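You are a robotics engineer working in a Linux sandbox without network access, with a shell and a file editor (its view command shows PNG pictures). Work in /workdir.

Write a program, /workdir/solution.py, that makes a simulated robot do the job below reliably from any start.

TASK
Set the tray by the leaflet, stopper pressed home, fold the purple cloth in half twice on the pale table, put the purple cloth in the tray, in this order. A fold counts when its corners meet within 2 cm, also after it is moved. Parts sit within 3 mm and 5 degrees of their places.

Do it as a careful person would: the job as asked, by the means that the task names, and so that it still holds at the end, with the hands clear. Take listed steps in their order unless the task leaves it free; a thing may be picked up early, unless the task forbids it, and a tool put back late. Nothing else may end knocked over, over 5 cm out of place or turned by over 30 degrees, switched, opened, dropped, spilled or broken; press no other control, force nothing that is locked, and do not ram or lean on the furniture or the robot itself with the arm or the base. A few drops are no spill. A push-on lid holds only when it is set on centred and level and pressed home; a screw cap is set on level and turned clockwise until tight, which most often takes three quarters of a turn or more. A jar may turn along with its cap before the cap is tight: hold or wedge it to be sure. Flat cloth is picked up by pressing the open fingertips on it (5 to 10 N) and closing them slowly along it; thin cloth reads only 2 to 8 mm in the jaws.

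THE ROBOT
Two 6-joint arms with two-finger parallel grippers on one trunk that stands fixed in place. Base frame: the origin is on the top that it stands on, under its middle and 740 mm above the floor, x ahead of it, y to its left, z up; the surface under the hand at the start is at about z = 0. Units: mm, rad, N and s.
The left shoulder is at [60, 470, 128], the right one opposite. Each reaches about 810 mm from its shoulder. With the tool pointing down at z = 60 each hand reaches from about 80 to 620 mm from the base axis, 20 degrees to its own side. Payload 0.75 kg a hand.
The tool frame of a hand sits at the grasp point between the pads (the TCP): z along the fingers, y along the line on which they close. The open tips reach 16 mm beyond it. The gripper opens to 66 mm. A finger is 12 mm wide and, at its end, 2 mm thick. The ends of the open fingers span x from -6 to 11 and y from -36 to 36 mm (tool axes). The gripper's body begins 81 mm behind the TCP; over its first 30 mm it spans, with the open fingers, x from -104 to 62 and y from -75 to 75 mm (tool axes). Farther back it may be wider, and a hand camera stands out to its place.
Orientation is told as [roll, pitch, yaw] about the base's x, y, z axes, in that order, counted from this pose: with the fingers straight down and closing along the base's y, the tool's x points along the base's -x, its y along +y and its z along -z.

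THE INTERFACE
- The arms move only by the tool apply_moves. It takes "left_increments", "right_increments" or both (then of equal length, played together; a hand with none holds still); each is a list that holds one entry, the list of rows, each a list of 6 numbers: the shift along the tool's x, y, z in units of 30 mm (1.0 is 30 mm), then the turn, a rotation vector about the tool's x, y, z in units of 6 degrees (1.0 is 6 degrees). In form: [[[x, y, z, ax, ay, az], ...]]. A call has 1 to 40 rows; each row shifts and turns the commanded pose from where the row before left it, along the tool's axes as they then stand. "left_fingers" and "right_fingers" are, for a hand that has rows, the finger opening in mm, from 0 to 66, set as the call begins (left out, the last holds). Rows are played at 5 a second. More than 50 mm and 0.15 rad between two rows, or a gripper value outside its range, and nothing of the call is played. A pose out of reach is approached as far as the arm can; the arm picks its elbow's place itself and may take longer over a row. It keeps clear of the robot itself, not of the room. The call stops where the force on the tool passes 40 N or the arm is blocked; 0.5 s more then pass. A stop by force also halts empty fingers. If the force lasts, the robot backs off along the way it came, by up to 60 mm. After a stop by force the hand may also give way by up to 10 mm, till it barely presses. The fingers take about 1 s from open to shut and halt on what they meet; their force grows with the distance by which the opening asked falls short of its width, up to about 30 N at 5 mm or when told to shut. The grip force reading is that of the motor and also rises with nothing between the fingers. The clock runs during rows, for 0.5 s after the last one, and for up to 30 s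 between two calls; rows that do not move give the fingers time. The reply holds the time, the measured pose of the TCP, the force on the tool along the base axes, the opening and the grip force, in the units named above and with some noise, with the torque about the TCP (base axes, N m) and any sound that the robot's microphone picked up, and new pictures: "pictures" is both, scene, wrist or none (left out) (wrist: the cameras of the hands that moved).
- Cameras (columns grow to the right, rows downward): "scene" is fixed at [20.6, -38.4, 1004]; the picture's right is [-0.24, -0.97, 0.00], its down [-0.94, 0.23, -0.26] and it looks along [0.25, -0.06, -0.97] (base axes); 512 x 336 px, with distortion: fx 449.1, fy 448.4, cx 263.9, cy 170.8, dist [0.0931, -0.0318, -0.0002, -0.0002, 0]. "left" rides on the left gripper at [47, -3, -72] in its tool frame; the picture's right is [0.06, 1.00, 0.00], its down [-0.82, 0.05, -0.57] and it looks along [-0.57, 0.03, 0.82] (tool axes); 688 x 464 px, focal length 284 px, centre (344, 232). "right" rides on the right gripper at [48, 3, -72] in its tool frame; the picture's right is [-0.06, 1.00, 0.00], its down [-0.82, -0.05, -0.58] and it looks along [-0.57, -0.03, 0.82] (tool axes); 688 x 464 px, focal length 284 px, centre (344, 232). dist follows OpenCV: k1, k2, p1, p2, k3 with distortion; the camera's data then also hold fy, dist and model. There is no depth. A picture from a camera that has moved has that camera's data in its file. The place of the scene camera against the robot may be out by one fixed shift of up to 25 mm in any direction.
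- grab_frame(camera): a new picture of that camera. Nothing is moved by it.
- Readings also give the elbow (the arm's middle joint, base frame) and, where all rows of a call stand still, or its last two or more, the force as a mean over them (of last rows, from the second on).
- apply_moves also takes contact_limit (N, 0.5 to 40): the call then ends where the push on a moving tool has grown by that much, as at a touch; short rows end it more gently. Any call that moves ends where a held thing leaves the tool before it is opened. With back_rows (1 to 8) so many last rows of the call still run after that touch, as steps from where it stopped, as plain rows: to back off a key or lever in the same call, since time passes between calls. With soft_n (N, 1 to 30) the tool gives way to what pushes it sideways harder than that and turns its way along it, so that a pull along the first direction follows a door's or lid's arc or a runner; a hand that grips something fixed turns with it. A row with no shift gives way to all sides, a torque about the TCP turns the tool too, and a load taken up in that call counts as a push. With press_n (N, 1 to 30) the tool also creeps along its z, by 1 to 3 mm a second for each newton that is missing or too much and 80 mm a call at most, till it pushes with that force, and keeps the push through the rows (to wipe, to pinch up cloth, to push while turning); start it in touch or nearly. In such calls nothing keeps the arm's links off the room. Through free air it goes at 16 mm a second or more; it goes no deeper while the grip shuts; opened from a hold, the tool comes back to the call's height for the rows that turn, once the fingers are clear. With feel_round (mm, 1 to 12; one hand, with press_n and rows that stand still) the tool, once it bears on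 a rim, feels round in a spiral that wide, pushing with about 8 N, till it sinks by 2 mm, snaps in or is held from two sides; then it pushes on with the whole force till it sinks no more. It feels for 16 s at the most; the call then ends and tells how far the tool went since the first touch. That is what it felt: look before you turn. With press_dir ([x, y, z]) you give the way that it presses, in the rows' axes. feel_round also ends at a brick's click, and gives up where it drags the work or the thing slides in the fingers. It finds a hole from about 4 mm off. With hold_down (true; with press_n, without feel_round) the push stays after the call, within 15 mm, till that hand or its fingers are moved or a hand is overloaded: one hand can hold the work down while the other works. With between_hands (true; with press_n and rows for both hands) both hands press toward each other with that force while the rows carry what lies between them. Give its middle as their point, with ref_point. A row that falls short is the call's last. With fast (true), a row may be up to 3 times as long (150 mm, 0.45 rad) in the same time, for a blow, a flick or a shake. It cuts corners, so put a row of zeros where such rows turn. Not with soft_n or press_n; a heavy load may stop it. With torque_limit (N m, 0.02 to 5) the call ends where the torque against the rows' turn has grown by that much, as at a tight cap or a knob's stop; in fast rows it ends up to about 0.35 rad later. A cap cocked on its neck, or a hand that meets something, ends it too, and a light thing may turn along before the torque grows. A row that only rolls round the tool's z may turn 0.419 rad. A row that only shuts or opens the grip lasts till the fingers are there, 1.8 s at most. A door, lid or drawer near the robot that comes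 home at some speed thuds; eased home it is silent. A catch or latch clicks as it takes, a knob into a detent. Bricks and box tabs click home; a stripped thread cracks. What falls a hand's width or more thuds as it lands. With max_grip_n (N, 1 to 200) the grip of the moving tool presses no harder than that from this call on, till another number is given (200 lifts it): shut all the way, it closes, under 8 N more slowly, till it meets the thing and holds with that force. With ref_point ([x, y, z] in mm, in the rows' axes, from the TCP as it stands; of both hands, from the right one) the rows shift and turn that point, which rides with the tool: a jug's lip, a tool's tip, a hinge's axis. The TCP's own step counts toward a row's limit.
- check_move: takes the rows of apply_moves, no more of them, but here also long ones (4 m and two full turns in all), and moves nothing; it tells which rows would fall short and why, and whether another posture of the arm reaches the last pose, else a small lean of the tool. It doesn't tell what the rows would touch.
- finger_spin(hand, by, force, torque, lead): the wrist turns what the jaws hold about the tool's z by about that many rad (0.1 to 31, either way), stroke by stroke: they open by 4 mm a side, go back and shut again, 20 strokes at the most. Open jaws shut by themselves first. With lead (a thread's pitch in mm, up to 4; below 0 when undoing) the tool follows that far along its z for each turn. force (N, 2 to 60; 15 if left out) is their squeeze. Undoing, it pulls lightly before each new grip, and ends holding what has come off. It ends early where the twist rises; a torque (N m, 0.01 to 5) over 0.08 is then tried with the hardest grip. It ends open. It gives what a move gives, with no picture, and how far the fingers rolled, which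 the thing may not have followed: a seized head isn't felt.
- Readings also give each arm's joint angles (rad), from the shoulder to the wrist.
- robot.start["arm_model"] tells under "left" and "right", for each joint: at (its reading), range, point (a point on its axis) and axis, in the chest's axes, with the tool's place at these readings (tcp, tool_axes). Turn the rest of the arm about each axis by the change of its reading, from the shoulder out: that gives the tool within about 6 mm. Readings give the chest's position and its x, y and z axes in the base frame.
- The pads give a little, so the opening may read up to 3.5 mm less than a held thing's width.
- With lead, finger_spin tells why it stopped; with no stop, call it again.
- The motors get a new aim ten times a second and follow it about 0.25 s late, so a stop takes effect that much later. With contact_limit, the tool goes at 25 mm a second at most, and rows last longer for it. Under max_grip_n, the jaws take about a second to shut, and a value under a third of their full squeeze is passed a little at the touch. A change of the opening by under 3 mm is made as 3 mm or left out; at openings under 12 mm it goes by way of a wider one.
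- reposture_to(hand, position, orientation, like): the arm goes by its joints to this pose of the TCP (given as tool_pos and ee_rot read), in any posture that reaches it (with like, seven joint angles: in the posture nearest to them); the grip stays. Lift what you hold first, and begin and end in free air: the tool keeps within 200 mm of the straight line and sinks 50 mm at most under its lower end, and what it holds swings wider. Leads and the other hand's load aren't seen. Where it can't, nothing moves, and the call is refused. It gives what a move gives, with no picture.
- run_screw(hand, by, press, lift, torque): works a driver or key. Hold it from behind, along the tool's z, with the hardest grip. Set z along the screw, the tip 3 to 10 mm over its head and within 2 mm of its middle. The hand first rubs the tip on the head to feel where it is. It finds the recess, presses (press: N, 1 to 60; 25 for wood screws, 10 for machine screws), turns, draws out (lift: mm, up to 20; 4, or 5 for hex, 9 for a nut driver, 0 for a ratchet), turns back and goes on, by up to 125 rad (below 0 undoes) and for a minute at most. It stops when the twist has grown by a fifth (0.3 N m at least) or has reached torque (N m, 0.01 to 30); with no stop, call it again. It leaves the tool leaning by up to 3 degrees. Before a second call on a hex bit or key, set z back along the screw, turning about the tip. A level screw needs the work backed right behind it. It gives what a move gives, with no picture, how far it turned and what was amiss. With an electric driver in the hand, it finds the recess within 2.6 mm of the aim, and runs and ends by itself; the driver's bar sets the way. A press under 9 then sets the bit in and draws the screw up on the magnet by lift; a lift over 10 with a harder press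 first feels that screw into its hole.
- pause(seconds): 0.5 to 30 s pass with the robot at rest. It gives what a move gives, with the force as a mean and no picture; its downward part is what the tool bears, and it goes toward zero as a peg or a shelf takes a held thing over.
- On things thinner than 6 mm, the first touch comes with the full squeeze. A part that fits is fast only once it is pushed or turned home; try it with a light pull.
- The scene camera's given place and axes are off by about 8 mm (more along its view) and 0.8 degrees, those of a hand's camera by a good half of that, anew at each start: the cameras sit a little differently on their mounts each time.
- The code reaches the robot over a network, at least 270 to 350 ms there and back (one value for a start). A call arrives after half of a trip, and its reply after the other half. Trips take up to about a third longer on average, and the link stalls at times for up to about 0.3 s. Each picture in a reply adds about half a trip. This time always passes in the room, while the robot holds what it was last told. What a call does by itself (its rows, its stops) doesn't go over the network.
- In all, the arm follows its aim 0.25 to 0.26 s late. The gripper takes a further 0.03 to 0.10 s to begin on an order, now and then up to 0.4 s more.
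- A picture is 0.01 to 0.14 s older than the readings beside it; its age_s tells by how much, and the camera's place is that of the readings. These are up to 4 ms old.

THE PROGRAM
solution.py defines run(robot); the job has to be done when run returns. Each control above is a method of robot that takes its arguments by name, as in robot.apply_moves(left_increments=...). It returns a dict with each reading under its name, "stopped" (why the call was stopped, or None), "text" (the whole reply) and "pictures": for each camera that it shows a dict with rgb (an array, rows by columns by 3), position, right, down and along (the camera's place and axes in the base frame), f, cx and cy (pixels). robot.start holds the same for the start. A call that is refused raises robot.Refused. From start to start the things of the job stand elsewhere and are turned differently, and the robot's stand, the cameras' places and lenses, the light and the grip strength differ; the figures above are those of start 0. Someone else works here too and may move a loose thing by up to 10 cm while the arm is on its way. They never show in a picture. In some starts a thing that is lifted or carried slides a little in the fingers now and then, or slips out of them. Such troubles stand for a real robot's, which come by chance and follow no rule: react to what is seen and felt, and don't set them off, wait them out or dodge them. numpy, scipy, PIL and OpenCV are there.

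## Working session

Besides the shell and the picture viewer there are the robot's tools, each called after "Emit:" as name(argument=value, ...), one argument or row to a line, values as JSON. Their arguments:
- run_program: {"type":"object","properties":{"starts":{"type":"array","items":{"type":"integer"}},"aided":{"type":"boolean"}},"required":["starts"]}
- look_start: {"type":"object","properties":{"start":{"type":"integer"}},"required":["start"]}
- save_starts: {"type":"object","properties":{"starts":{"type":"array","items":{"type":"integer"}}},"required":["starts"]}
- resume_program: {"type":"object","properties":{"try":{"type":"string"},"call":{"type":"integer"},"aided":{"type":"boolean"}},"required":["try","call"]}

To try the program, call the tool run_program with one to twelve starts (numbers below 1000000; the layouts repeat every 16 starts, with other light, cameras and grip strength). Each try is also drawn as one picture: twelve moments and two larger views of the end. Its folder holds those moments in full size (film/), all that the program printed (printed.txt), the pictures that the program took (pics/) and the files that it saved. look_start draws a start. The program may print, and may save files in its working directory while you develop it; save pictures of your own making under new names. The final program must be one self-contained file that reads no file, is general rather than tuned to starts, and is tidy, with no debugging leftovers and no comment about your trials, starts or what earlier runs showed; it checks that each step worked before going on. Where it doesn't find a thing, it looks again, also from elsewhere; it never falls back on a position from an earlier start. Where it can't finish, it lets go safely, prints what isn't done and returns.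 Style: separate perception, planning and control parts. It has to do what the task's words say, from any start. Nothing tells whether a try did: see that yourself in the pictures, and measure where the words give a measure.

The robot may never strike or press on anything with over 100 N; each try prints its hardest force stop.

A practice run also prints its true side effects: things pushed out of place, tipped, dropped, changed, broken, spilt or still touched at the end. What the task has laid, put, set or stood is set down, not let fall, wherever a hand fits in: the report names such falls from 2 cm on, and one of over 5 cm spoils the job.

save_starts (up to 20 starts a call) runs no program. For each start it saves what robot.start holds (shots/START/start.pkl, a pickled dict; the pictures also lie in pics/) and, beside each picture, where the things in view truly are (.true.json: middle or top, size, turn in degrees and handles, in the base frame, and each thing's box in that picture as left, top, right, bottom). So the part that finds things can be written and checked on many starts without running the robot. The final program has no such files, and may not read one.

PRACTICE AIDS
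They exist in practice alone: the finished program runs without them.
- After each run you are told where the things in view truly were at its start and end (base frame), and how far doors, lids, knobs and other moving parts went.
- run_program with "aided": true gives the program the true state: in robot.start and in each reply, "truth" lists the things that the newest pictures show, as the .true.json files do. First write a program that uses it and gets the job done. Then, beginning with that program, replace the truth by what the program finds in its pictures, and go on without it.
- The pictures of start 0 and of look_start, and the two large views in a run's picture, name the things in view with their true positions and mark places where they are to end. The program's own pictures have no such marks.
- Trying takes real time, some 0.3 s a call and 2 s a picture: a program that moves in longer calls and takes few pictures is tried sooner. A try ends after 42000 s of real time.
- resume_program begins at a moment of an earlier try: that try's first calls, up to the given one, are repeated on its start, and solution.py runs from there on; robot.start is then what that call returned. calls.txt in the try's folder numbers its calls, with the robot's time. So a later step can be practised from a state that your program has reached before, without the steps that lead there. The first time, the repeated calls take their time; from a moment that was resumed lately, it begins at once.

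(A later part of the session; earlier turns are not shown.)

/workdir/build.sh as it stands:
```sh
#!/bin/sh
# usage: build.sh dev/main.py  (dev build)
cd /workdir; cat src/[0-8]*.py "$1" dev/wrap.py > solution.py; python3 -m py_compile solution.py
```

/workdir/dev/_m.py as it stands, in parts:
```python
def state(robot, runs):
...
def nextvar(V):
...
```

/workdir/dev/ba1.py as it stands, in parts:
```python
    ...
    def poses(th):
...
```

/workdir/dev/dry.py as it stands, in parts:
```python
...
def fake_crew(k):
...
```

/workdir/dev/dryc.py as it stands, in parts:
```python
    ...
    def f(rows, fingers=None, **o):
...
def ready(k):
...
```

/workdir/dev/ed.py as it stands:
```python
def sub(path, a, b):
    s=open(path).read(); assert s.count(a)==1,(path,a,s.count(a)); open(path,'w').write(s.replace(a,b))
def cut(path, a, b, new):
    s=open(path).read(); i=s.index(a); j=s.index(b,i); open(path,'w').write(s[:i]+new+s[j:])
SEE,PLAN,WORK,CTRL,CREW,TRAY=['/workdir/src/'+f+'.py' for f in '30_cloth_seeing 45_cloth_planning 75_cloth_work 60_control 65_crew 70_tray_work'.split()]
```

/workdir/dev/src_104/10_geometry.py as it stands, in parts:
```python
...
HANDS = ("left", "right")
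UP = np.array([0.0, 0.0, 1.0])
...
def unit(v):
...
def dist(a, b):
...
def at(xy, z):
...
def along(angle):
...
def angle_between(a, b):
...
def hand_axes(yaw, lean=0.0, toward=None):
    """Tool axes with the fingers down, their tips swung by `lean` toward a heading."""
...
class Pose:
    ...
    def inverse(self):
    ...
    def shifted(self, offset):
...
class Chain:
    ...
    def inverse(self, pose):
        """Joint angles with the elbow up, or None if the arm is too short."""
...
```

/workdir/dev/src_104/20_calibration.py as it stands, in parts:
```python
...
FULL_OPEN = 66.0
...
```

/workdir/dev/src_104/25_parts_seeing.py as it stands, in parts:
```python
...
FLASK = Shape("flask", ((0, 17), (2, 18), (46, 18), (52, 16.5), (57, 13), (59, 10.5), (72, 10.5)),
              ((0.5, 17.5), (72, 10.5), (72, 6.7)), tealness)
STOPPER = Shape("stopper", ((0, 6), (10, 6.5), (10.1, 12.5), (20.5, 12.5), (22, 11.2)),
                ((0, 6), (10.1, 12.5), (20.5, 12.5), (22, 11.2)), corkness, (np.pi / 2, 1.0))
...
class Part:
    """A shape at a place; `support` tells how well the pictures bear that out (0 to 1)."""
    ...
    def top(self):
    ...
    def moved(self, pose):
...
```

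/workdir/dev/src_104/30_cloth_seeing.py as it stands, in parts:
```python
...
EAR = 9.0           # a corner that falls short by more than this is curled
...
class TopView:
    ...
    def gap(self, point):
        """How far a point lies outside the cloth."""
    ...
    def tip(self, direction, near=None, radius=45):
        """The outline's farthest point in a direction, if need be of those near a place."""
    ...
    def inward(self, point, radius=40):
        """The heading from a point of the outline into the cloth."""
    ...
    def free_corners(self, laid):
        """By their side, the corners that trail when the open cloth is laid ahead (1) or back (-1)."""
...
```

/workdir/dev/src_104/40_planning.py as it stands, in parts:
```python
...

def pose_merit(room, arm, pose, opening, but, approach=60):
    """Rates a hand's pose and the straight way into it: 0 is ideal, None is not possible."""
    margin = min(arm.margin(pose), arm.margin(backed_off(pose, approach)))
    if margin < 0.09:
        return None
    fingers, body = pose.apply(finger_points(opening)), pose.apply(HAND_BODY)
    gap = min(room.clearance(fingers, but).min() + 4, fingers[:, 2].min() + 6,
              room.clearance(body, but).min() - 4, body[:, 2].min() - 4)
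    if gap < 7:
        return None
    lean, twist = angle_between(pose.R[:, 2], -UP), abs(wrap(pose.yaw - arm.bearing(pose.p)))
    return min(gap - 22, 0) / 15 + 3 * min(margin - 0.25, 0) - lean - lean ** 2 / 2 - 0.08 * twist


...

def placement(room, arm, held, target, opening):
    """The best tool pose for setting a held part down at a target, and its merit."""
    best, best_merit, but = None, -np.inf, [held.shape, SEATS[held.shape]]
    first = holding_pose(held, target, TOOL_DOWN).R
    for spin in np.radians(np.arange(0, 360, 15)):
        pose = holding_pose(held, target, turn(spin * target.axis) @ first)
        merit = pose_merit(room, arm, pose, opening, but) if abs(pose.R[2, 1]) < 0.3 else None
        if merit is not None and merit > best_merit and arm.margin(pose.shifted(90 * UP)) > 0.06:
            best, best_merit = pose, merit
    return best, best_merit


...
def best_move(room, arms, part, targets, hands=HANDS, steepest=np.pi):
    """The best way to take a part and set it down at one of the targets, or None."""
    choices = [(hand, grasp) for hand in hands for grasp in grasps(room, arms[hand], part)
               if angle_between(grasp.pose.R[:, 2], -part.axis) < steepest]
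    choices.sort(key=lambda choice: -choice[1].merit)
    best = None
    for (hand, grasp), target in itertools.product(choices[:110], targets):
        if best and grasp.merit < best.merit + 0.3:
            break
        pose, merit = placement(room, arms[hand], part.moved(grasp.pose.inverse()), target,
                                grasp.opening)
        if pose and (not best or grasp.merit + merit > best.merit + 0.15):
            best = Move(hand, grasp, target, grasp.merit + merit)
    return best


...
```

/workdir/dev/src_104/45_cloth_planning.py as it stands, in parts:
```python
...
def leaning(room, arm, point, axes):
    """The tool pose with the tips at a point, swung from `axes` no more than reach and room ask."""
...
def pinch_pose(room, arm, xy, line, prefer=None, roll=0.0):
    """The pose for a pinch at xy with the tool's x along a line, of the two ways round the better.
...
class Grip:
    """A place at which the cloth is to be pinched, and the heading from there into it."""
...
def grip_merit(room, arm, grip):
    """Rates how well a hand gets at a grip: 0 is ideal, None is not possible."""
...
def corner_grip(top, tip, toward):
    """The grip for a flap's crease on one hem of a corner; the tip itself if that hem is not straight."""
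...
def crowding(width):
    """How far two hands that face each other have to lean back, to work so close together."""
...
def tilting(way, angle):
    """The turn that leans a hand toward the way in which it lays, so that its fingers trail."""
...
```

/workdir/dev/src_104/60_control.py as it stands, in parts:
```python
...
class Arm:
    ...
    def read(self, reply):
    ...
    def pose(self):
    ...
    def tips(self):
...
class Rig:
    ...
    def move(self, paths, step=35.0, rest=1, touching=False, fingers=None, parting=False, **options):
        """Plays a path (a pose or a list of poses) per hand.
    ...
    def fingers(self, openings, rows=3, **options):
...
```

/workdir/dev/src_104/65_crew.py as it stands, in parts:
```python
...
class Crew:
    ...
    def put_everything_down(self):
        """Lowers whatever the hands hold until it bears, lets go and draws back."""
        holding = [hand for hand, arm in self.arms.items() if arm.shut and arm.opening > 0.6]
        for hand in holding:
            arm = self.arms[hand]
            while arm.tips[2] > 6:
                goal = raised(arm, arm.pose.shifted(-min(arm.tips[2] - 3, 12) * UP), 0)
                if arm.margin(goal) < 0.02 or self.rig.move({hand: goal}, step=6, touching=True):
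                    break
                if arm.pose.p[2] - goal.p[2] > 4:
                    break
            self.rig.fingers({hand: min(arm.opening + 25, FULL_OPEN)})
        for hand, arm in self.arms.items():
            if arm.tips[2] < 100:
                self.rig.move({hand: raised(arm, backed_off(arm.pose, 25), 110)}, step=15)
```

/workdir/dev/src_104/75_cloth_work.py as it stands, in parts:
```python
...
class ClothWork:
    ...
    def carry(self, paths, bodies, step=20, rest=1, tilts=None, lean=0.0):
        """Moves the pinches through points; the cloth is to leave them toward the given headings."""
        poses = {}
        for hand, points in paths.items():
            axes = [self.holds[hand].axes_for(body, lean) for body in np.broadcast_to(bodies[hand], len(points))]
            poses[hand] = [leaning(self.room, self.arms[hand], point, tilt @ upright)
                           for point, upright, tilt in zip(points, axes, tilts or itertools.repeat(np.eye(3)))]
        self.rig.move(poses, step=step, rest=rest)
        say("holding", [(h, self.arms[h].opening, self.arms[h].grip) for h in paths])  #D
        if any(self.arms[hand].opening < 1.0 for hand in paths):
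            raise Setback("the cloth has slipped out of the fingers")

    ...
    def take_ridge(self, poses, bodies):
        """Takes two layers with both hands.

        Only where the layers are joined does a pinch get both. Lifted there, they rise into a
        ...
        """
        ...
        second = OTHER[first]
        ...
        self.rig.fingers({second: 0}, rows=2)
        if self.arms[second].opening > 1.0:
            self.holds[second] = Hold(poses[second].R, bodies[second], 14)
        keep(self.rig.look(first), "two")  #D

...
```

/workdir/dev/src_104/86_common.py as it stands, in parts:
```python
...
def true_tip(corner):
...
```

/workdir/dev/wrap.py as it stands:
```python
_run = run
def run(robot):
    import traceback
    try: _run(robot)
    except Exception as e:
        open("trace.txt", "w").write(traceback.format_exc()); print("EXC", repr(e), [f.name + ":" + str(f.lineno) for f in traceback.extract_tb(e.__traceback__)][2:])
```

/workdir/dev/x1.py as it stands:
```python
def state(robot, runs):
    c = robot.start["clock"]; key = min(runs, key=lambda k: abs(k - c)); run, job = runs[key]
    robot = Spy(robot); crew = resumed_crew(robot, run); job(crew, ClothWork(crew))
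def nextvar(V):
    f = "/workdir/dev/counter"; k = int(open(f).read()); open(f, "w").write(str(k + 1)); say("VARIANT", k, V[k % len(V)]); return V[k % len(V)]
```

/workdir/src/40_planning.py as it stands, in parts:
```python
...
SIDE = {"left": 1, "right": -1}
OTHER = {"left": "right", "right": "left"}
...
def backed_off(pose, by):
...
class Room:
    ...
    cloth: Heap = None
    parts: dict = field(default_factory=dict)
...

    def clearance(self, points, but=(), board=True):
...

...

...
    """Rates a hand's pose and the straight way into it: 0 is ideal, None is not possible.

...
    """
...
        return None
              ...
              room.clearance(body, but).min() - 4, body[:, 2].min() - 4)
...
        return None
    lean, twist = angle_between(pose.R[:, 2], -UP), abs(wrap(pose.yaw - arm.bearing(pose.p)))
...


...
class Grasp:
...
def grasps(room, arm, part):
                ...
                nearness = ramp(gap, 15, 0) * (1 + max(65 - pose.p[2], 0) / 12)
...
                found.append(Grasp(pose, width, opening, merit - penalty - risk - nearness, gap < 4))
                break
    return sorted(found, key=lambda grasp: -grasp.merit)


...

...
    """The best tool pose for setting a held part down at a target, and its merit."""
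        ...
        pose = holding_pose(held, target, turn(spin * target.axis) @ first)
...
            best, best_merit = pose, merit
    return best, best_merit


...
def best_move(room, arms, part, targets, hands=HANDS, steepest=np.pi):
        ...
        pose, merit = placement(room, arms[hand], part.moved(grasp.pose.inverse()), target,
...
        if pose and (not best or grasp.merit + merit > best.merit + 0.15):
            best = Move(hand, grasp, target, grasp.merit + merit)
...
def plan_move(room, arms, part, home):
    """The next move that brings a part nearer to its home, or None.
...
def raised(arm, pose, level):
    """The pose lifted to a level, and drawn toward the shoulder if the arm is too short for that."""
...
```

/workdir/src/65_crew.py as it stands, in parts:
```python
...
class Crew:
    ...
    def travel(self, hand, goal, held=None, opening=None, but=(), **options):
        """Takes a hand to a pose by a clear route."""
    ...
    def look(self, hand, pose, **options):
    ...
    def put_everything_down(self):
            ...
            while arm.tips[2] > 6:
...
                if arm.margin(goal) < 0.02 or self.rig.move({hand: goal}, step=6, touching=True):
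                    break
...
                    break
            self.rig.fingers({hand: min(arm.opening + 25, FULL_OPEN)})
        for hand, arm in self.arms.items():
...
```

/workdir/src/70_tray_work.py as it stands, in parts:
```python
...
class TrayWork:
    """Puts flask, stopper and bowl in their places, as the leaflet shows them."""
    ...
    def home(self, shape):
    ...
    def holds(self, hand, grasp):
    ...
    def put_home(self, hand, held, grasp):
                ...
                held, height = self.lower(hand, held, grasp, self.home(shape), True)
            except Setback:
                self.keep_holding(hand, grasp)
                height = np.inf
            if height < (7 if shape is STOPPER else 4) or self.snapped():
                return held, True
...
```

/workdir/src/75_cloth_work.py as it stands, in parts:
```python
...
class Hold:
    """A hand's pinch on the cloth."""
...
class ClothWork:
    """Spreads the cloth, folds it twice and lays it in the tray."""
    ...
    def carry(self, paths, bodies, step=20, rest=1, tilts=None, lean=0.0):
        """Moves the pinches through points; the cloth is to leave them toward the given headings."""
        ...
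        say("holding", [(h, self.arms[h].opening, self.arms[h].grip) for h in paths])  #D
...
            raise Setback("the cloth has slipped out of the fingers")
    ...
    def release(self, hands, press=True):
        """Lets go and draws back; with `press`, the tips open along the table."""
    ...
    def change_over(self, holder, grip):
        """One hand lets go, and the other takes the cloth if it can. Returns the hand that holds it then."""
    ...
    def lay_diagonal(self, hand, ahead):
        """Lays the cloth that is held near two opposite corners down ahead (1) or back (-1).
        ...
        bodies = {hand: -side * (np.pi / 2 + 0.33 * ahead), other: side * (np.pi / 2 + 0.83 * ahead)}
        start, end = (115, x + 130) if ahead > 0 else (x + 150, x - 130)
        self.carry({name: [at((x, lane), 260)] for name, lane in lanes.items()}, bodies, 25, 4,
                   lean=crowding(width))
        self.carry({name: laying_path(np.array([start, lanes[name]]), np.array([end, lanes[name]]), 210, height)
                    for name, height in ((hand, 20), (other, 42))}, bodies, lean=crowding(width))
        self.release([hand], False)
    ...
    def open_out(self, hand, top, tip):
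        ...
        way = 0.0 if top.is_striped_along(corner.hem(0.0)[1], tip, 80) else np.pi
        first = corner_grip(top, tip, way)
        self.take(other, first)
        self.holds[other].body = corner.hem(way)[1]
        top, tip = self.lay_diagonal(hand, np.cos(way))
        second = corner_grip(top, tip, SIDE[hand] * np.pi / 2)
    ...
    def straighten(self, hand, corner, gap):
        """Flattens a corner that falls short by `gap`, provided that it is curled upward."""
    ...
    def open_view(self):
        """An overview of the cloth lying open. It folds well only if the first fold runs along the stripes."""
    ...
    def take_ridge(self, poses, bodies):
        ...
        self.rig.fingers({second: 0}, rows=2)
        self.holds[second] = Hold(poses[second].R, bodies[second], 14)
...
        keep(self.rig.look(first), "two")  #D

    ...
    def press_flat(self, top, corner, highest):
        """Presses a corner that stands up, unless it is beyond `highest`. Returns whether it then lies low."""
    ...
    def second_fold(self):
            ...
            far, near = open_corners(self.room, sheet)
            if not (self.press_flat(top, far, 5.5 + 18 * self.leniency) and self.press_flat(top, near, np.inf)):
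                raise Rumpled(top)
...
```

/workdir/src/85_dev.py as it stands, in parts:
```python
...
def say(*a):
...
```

```bash
cd /workdir && cat > /tmp/e1.py <<'EOF'
exec(open('/workdir/dev/ed.py').read())
P40='/workdir/src/40_planning.py'
sub(CREW, """                if arm.pose.p[2] - goal.p[2] > 4:
                    break
""", """                if arm.pose.p[2] - goal.p[2] > min(drop - 2, 4):
                    break
""")
sub(CREW, """                goal = raised(arm, arm.pose.shifted(-min(arm.tips[2] - 3, 12) * UP), 0)
""", """                drop = min(arm.tips[2] - 3, 12)
                goal = raised(arm, arm.pose.shifted(-drop * UP), 0)
""")
sub(WORK, "if any(self.arms[hand].opening < 1.0 for hand in paths):", "if any(self.arms[hand].opening < 0.6 for hand in paths):")
sub(WORK, "if self.arms[second].opening > 1.0:\n            self.holds[second] = Hold(poses[second].R, bodies[second], 14)\n",
 "self.holds[second] = Hold(poses[second].R, bodies[second], 14)\n        if self.arms[second].opening < 2.2:\n            self.release([second], False)\n")
sub(P40, '''def pose_merit(room, arm, pose, opening, but, approach=60):
    """Rates a hand's pose and the straight way into it: 0 is ideal, None is not possible."""
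    margin = min(arm.margin(pose), arm.margin(backed_off(pose, approach)))
    if margin < 0.09:''', '''def pose_merit(room, arm, pose, opening, but, reserve=1.0):
    """Rates a hand's pose and the straight way into it: 0 is ideal, None is not possible.

    A plan keeps a reserve of reach and room, which may be used up when it is carried out.
    """
    margin = min(arm.margin(pose), arm.margin(backed_off(pose, 60)))
    if margin < 0.05 + 0.04 * reserve:''')
sub(P40, "    if gap < 7:\n", "    if gap < 4 + 3 * reserve:\n")
sub(P40, "def placement(room, arm, held, target, opening):", "def placement(room, arm, held, target, opening, reserve=0.0):")
sub(P40, """        merit = pose_merit(room, arm, pose, opening, but) if abs(pose.R[2, 1]) < 0.3 else None
        if merit is not None and merit > best_merit and arm.margin(pose.shifted(90 * UP)) > 0.06:
""", """        level = abs(pose.R[2, 1]) < 0.35 - 0.05 * reserve
        merit = pose_merit(room, arm, pose, opening, but, reserve) if level else None
        if (merit is not None and merit > best_merit
                and arm.margin(pose.shifted(90 * UP)) > 0.03 + 0.03 * reserve):
""")
sub(P40, "                                grasp.opening)\n        if pose and", "                                grasp.opening, 1.0)\n        if pose and")
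sub(P40, "    parts: dict = field(default_factory=dict)\n", "    parts: dict = field(default_factory=dict)\n    awkward: list = field(default_factory=list)     # the grasps that have ended in a setback\n")
sub(P40, """                found.append(Grasp(pose, width, opening, merit - penalty - risk - nearness, gap < 4))
""", """                risk += sum(dist(backed_off(pose, 80).p, backed_off(other, 80).p) < 15 for other in room.awkward)
                found.append(Grasp(pose, width, opening, merit - penalty - risk - nearness, gap < 4))
""")
sub(TRAY, """            except Setback:
                if self.arms[move.hand].shut:
""", """            except Setback:
                self.room.awkward.append(move.grasp.pose)
                if self.arms[move.hand].shut:
""")
EOF
python3 /tmp/e1.py
cat > dev/dr5.py <<'EOF'
import sys; __name__ = "x"; sys.argv = sys.argv[:1]
exec(open('/workdir/dev/dry.py').read())
crew, T = fake_crew(5); room = crew.room
w = TrayWork.__new__(TrayWork); w.room = room
room.parts[FLASK] = w.home(FLASK); part = room.parts[STOPPER] = Part(STOPPER, np.array([84., -95, 11]), -UP, .6)
for k in range(3):
    m = plan_move(room, crew.arms, part, w.home(STOPPER)); print(m.hand, m.merit, m.grasp.pose.R[:, 2], m.target.centre, m.target.axis)
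    held = part.moved(m.grasp.pose.inverse())
    for d in ((0,0,0),(2.3,0,-1.3),(-2,0,1),(0,0,3),(3,0,-3)):
        h = Part(STOPPER, held.centre + d, unit(held.axis + (.017,0,-.017))); print(d, [placement(room, crew.arms[m.hand], h, m.target, m.grasp.opening, r)[1] for r in (1,0)])
    room.awkward.append(m.grasp.pose)
EOF
timeout 500 python3 dev/dr5.py
```

```text
left -4.4612186364931175 [-0.5 -0.5 -0.7] [130.   40.   12.3] [ 0.6 -0.8  0. ]
(0, 0, 0) [np.float64(-2.3747563808352616), np.float64(-2.3747563808352616)]
(2.3, 0, -1.3) [-inf, np.float64(-2.5325353791688436)]
(-2, 0, 1) [np.float64(-2.278900196528068), np.float64(-2.278900196528068)]
(0, 0, 3) [np.float64(-2.230115472956107), np.float64(-2.230115472956107)]
(3, 0, -3) [-inf, -inf]
left -4.482302853274909 [-0.6 -0.4 -0.7] [130.   40.   12.3] [ 0.6 -0.8  0. ]
(0, 0, 0) [np.float64(-2.374756380835261), np.float64(-2.374756380835261)]
(2.3, 0, -1.3) [-inf, np.float64(-2.532535379168843)]
(-2, 0, 1) [np.float64(-2.278900196528068), np.float64(-2.278900196528068)]
(0, 0, 3) [np.float64(-2.230115472956106), np.float64(-2.230115472956106)]
(3, 0, -3) [-inf, -inf]
left -4.50332895261643 [-0.7 -0.2 -0.7] [130.   40.   12.3] [ 0.6 -0.8  0. ]
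(0, 0, 0) [np.float64(-2.3747563808352603), np.float64(-2.3747563808352603)]
(2.3, 0, -1.3) [-inf, np.float64(-2.5325353791688423)]
(-2, 0, 1) [np.float64(-2.278900196528068), np.float64(-2.278900196528068)]
(0, 0, 3) [np.float64(-2.230115472956107), np.float64(-2.230115472956107)]
(3, 0, -3) [-inf, -inf]
```

```bash
cd /workdir && cat > dev/dc5.py <<'EOF'
exec(open('/workdir/dev/dryc.py').read())
import copy
crew0 = ready(eval(sys.argv[1]))
for hand in HANDS:
  for ahead in (1, -1):
    for width in (170, 200, 225, 245, 280):
      for dy in (-0.6, 0.6):
        crew = copy.deepcopy(crew0); cw = ClothWork(crew); x, y = cw.centre; s = SIDE[hand]; o = OTHER[hand]
        try:
            for h, p, b in ((hand, (x, y + s * width / 2, 60), -s * np.pi / 2), (o, (x, y - s * width / 2, 60), s * np.pi / 2)):
                cw.holds[h] = Hold(hand_axes(b), b + dy * (h == o), 40); crew.travel(h, leaning(crew.room, crew.arms[h], np.array(p), tilting(b, -.4) @ hand_axes(b))); crew.rig.fingers({h: 0})
            cw.lay_diagonal(hand, ahead); r = "ok"
        except Setback as e: r = str(e) + str([f.name for f in traceback.extract_tb(e.__traceback__)][1:-2])
        if r != "ok": print(hand, ahead, width, dy, r)
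EOF
timeout 550 python3 dev/dc5.py 4 q
```

```text
right -1 245 0.6 the hands would meet['lay_diagonal', 'close_view', 'look', 'travel']
```

```bash
cd /workdir && sed -i 's/for width in (170, 200, 225, 245, 280)/for width in (200, 242, 262, 290)/; s/for dy in (-0.6, 0.6)/for dy in (-1.3, -0.8, 0.8, 1.3, 3.1)/' dev/dc5.py && timeout 550 python3 dev/dc5.py 4 q
```

```text
left -1 242 -0.8 the hands would meet['lay_diagonal', 'close_view', 'look', 'travel']
right 1 242 -0.8 the hands would meet['lay_diagonal', 'close_view', 'look', 'travel']
right -1 242 0.8 the hands would meet['lay_diagonal', 'close_view', 'look', 'travel']
```

```bash
cd /workdir && cat > dev/ln.py <<'EOF'
import glob,re,numpy as np,sys
C=lambda l:np.array([[int(v) for v in m] for m in re.findall(r'\((-?\d+) (-?\d+) (-?\d+)\)',l)])
for d in sorted(glob.glob('/workdir/runs/*')):
    n=d.split('/')[-1]
    if n[:3] not in sys.argv[1:]: continue
    try: L=open(d+'/log.txt').read().split('\n')
    except: continue
    out=n+':'; op=None
    for l in L:
        w=l.split()
        if len(w)<4: continue
        if w[2]=='SPREAD': out+='\n  '
        if w[2]=='holding': op=w[4]
        if w[2]=='pair': out+=' P'+w[3]+w[4]
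        if w[2]=='line':
            c=C(l); s=1 if w[3]=='left' else -1
            if not len(c): continue
            o=np.argsort(-s*c[:,1]); ys=s*c[o,1]
            out+=f" |{op} {w[4]} "+''.join(map(str,o))+':'+','.join(str(int(ys[0]-v)) for v in ys[1:])
    print(out)
EOF
python3 dev/ln.py 087 090 104
```

```text
090_start129:
   |2 323 0132:38,136,267 P221sth=
   |2 350 0132:204,210,346 P239mth=
090_start140:
   |1.7 329 3201:174,230,330 P267shh=
090_start144:
   |2.2 224 2031:37,46,127 |2.2 227 2031:30,37,120 |2.2 382 1023:217,231,385 P256shh=
090_start147:
   |1.1 337 2301:19,184,231 P215shhx
   |1.8 347 3201:152,233,361 P268mhh=
   |2 328 0132:210,218,293 P278sth=
   |1.1 460 3201:68,272,307 P215mtt |3.3 258 2301:52,181,243 |3.3 260 2301:41,187,241 |2 299 1023:27,164,246 P171shhx |1.8 279 2301:86,206,207 P227sht |1.8 318 3201:130,182,292 P266shh=
090_start150:
   |2.7 233 0123:106,219,238 |2.7 258 0132:83,220,227 |1.9 289 2310:218,239,281 P222mhh=
   |1.9 297 0132:138,201,280 |2.1 353 2310:170,236,372 P270mht |2.9 311 3021:165,232,303 P253shh=
090_start152:
   |2.1 352 3201:161,240,354 P267shh=
090_start154:
   |2 307 0312:108,174,277 P268shh=
   |2 288 2301:26,233,248 |2.4 288 0123:2,158,224 P113stt |1.7 319 2130:139,208,280 P142stt |1.4 293 3201:156,212,245 P289mhh=
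090_start157:
   |1.5 366 3201:150,229,351 P278shh=
104_start162:
   |1.8 300 3201:164,230,315 |1.4 378 1203:175,176,375 P249mth=
104_start164:
   |1.7 303 2310:2,132,178 |2.3 330 0132:197,233,316 P278mth=
   |3.2 281 2310:68,203,238 |2.6 277 0132:121,216,229 |2.6 271 0132:122,210,221 P218mtt |2 309 1203:160,221,317 P199sth= |2.3 319 0312:218,262,323 P216sht |1.7 370 3201:186,225,308
   |1.2 282 0132:8,30,143 |1.2 289 0132:27,61,174 |2 299 2310:126,204,227
   |2.9 216 1023:132,161,207 |2.9 227 1023:111,197,217 |2 258 3201:14,154,257 |2.9 293 1023:103,225,263 P197shhx |2.3 368 2310:155,207,357 P236sth=
104_start165:
104_start167:
   |2.3 163 0132:145,148,189 |2.3 194 0132:129,165,225 |1.6 300 2310:96,250,320
   |3.1 236 3201:91,180,187 |3.1 231 3210:103,178,182 |2.3 283 0132:115,200,270 |2.3 277 0132:112,194,264 P154stt |2.3 285 1203:73,84,210 |2.3 285 1203:84,100,209 P217stt |2 325 0132:157,223,319 P231sth=
   |2 298 2301:37,188,212 |7 287 1023:163,201,236 P172mhh= |2.7 207 0213:20,178,190 |2.7 212 0213:13,188,204 |4.7 233 3120:10,159,228 |4.7 239 3120:10,182,232 P124mtt |2.3 286 3012:19,189,226 |2.3 274 3012:21,192,227 P205mth= |2 291 2301:178,204,211 P106mth= |2.3 188 1320:33,163,175 |2.3 198 1302:37,177,185 |3.9 188 2031:4,179,194 |3.9 192 2031:4,184,193 |2.3 221 3102:65,192,229 |2.3 230 3102:75,196,247 |2 302 2310:206,236,289 P69mtt
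104_start169:
   |3 269 3201:109,254,291 |3 279 3201:109,270,299 |2.6 298 1023:115,165,238 P196mtt |2.2 328 0132:182,216,252 P278shh=
   |1.7 310 3201:100,140,257 P287mhh=
   |1.7 291 0132:213,231,273
104_start171:
  
   |2.2 228 1032:135,164,206 |2.2 249 1023:130,225,237 |1.6 341 3201:192,218,345 P267shh=
104_start174:
   |2.1 288 2301:18,90,197 |1.7 342 1203:152,236,356 P258mhh=
104_start175:
   |2.1 360 2310:195,236,367 P248sth=
   |1.9 239 2103:127,172,202 |1.9 314 2130:135,226,248 P207stt |2.3 311 2130:225,261,324 P207sthx |1.5 305 1203:136,194,259 P229sht |2.1 276 2103:107,164,214 |2.1 302 2130:106,221,277 P199sht |1.7 262 3201:60,97,195 |1.7 290 3201:89,178,243 P216mhhx |2.3 230 0213:127,202,217 |2.3 262 0213:145,219,240 |1.9 295 3201:91,191,263 P202sth= |2.1 368 2130:178,192,383 P260mhh=
```

```bash
cd /workdir && cat > /tmp/e2.py <<'EOF'
exec(open('/workdir/dev/ed.py').read())
sub(WORK, """        start, end = (115, x + 130) if ahead > 0 else (x + 150, x - 130)
        self.carry({name: [at((x, lane), 260)] for name, lane in lanes.items()}, bodies, 25, 4,
                   lean=crowding(width))
""", """        (start, end), lean = (115, x + 130) if ahead > 0 else (x + 150, x - 130), crowding(width - 25)
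        self.carry({name: [at((x, lane), 260)] for name, lane in lanes.items()}, bodies, 25, 4, lean=lean)
""")
sub(WORK, "(other, 42))}, bodies, lean=crowding(width))", "(other, 42))}, bodies, lean=lean)")
sub(WORK, """        first = corner_grip(top, tip, way)
""", """        first = corner_grip(top, tip, way)
        if grip_merit(self.room, self.arms[other], first) is None:
            return self.change_over(hand, Grip(tip, top.inward(tip, 60)))
""")
sub(WORK, "self.press_flat(top, far, 5.5 + 18 * self.leniency)", "self.press_flat(top, far, 8 + 12 * self.leniency)")
EOF
python3 /tmp/e2.py
cat > dev/x16.py <<'EOF'
VAR = {}
def bending_poses(room, arm, corner, tip):
    outward = corner.bisector + np.pi
    foot = at(tip[:2] - np.clip(16 - tip[2], 0, 8) * along(outward), max(tip[2] - 11, 3))
    axes = pinch_pose(room, arm, foot[:2], outward + np.pi / 2)[0].R
    poses = [leaning(room, arm, foot + at(out * along(outward), up), tilting(outward, tilt) @ axes) for out, up, tilt in VAR["path"]]
    say("tilts", [angle_between(p.R[:, 2], -UP) for p in poses])
    return poses
def job(crew, w):
    VAR["path"] = nextvar([((0, 0, 0), (-10, 25, 0.4), (-68, 80, 1.2), (-15, 35, 0.9), (-6, 22, 0.9))])
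    w.laid = -1; top = w.open_view()
    for hand, corner in top.free_corners(w.laid).items():
        if top.gap(corner.point) >= EAR:
            w.straighten(hand, corner, top.gap(corner.point))
            yaw = pinch_pose(w.room, w.arms[hand], corner.point, corner.bisector + np.pi / 2)[1]
            crew.look(hand, leaning(w.room, w.arms[hand], at(corner.point + 20 * along(corner.bisector) - 25 * along(yaw), 25), hand_axes(yaw)), opening=FULL_OPEN)
            say("after", true_tip(corner))
    w.open_view()
def run(robot):
    state(robot, {1033: ("104_start169", job)})
EOF
echo 0 > dev/counter; cat dev/x1.py dev/x16.py > dev/_m.py; ./build.sh dev/_m.py
```

```text
(no output)
```

Emit:
resume_program(
  try="104_start169",
  call=424,
  aided=true,
)

```text
start 169: the program ran to its end; ended at 1096 s after 30 calls; force stops 0; side effects: none; picture: runs/105_start169/film.png
truly, at the start (base frame, mm): compress tray middle [312.0, -330.0, 11.0], turned -82.0 degrees; teal flask middle [440.0, 89.0, 36.0], turned -48.0 degrees; dipping bowl middle [367.0, 196.0, 21.0], turned 93.0 degrees; cork stopper middle [360.0, 309.0, 21.0], turned -90.0 degrees; purple cloth middle [333.0, 76.0, 19.0], its own corners [[352.0, 116.0, 1.0], [363.0, -17.0, 1.0], [349.0, 108.0, 25.0], [283.0, 172.0, 2.0]], 22% lying open; pale table top [335.0, -10.0, 0.0], turned -90.0 degrees; tray top [306.0, -286.0, 8.0], turned -82.0 degrees; small board middle [350.0, 309.0, 10.0], turned -90.0 degrees; leaflet middle [617.0, -13.0, 133.0], turned -93.0 degrees; yellow t-shirt middle [323.0, 495.0, 35.0], its own corners (two of the hem, then the upper outer ends) [[262.0, 493.0, 2.0], [320.0, 498.0, 1.0], [357.0, 402.0, 1.0], [280.0, 566.0, 1.0]], the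 middle of its top edge [407.0, 481.0, 2.0], 19% lying open
truly, at the end (base frame, mm): compress tray middle [313.0, -330.0, 11.0], turned -82.0 degrees; teal flask middle [379.0, -423.0, 44.0], turned 175.0 degrees; dipping bowl middle [283.0, -437.0, 29.0], turned -45.0 degrees; cork stopper middle [379.0, -423.0, 81.0], turned 121.0 degrees; purple cloth middle [234.0, 23.0, 4.0], its own corners [[372.0, -120.0, 6.0], [159.0, -104.0, 4.0], [117.0, 156.0, 4.0], [363.0, 166.0, 15.0]], 80% lying open; pale table top [335.0, -10.0, 0.0], turned -90.0 degrees; tray top [306.0, -285.0, 8.0], turned -82.0 degrees; small board middle [350.0, 309.0, 10.0], turned -90.0 degrees; leaflet middle [617.0, -13.0, 133.0], turned -93.0 degrees; yellow t-shirt middle [323.0, 495.0, 35.0], its own corners (two of the hem, then the upper outer ends) [[262.0, 493.0, 2.0], [320.0, 498.0, 1.0], [357.0, 402.0, 1.0], [280.0, 566.0, 1.0]], the middle of its top edge [407.0, 481.0, 2.0], 19% lying open
```

```bash
cd /workdir; cut -c1-220 runs/105_start169/log.txt; python3 - <<'EOF'
import glob,cv2,numpy as np
fs=sorted(glob.glob('/workdir/runs/105_start169/d*_ear_*.png')+glob.glob('/workdir/runs/105_start169/d*_look_*.png'))
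print([f[-20:] for f in fs])
ims=[cv2.imread(f) for f in fs]; ims+= [0*ims[0]]*(-len(ims)%3)
t=cv2.imread(sorted(glob.glob('/workdir/runs/105_start169/d*Tover.png'))[-1]); ims[-1]=t[30:494,30:718]
cv2.imwrite('/workdir/v/a.png',np.vstack([np.hstack(ims[i:i+3]) for i in range(0,len(ims),3)]))
EOF
```

```text
None t=1033 VARIANT 0 ((0 0 0) (-10 25 0.4) (-68 80 1.2) (-15 35 0.9) (-6 22 0.9))
2 t=1038 overview cloth (372 -120 6) (159 -104 4) (117 156 4) (351 154 19) open 0.79 top 27
2 t=1038 opened [246 17.7] [239 291] 0.43 0.741 [20.4 3.2 11.3 4.1] 3.4 5.3 2.47
12 t=1058 stroked cloth (372 -120 6) (159 -104 4) (117 156 4) (355 158 19) open 0.79 top 27
14 t=1063 TIP [-19.5 -4.6 16.0] [-11.1 -2.7 19.0]
14 t=1063 tilts (0 0.4 1.2 0.9 0.9)
20 t=1072 grabbed 1.1 [1.2 -1.4 -0.3]
26 t=1084 bent [0.2 -2.6 15.0]
27 t=1089 after [0.2 -2.6 15.0]
30 t=1096 overview cloth (372 -120 6) (159 -104 4) (117 156 4) (363 166 15) open 0.8 top 28
30 t=1096 opened [247 18.2] [239 292] 0.573 0.744 [8.7 4.1 11.9 4.6] 3.11 5.91 2.86
['9/d006_look_left.png', '9/d007_look_left.png', '69/d008_ear_left.png', '69/d009_ear_left.png', '9/d010_look_left.png']
```

View /workdir/v/a.png

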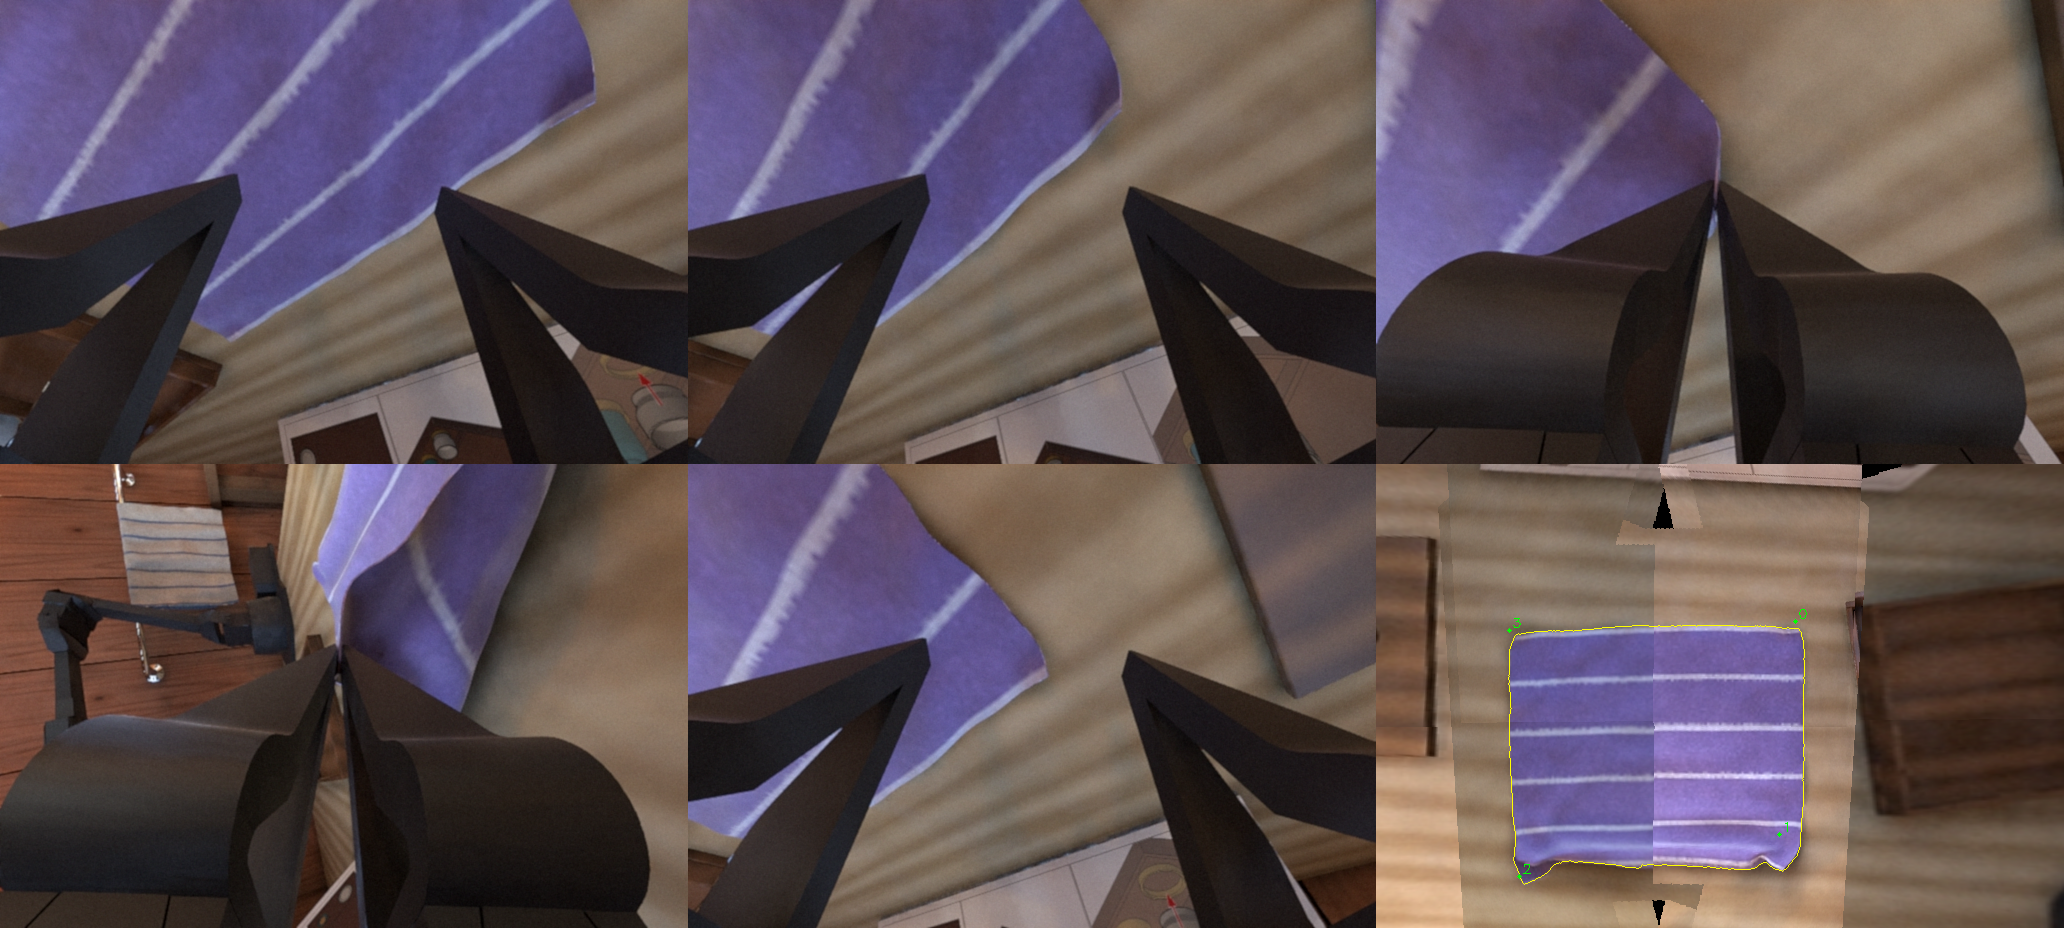

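```bash
cd /workdir && python3 - <<'EOF'
import glob,cv2,numpy as np
ims=[]
for s in (164,167,175):
    d=f'/workdir/runs/104_start{s}'; fs=sorted(glob.glob(d+'/d*_Tpair.png')+glob.glob(d+'/d*_Tline.png'),key=lambda f:int(f.split('/d')[-1].split('_')[0]))
    P=[l.split()[3]+l.split()[4] for l in open(d+'/log.txt') if ' pair ' in l]; k=0
    for i,f in enumerate(fs):
        if 'Tpair' in f:
            a,b=[cv2.resize(cv2.imread(g)[90:520,30:750],None,fx=.46,fy=.46,interpolation=cv2.INTER_AREA) for g in (fs[i-1],f)]
            cv2.putText(b,f'{s} {P[k]}',(30,25),0,.6,(255,255,255),2); 
            if not P[k].endswith('=') or int(P[k][:-4])<215: ims.append(np.hstack([a,b]))
            k+=1
ims=ims[:15]; ims+= [0*ims[0]]*(-len(ims)%3)
cv2.imwrite('/workdir/v/a.png',np.vstack([np.hstack(ims[i:i+3]) for i in range(0,len(ims),3)]))
EOF
grep -n -A22 "def unfold" dev/src_090/75_cloth_work.py dev/x14.py | cut -c1-200 | head -60; grep -h -A12 UNFOLD runs/09[12]*/log.txt | cut -c1-170 | head -50
```

```text
dev/src_090/75_cloth_work.py:526:    def unfold(self, top):
dev/src_090/75_cloth_work.py-527-        """Takes the upper layer of a single fold near its hem, and lays the cloth open by it."""
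dev/src_090/75_cloth_work.py-528-        strip, side = top.strip, SIDE[closed_side(self.room)]
dev/src_090/75_cloth_work.py-529-        self.laid = -1
dev/src_090/75_cloth_work.py-530-        if not self.fold(top, Slab((*strip.size[1::-1], 0), strip.centre, strip.yaw - side * np.pi / 2), 0):
dev/src_090/75_cloth_work.py-531-            raise Rumpled(self.overview())
dev/src_090/75_cloth_work.py-532-
dev/src_090/75_cloth_work.py-533-    def first_fold(self):
dev/src_090/75_cloth_work.py-534-        """Folds the open cloth in half, and opens it again until that comes out well. Returns a view of it."""
dev/src_090/75_cloth_work.py-535-        curled = False
dev/src_090/75_cloth_work.py-536-        for tries in range(5):
dev/src_090/75_cloth_work.py-537-            if DEV["clock"] > DEV["until"] + 300: raise Unfinished("time")  #D
dev/src_090/75_cloth_work.py-538-            top = self.smooth(curled)
dev/src_090/75_cloth_work.py-539-            if self.fold(top, top.opened, 1):
dev/src_090/75_cloth_work.py-540-                top = self.overview()
dev/src_090/75_cloth_work.py-541-                if not top.strip:
dev/src_090/75_cloth_work.py-542-                    raise Rumpled(top)
dev/src_090/75_cloth_work.py-543-                curled = self.top_corner_height(top.strip) > 10 + tries
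dev/src_090/75_cloth_work.py-544-                if top.folded(1, 0.3 + 0.2 * tries) and not curled:
dev/src_090/75_cloth_work.py-545-                    return top
dev/src_090/75_cloth_work.py-546-                say("UNFOLD")  #D
dev/src_090/75_cloth_work.py-547-                self.unfold(top)
dev/src_090/75_cloth_work.py-548-        raise Rumpled(self.overview())
```

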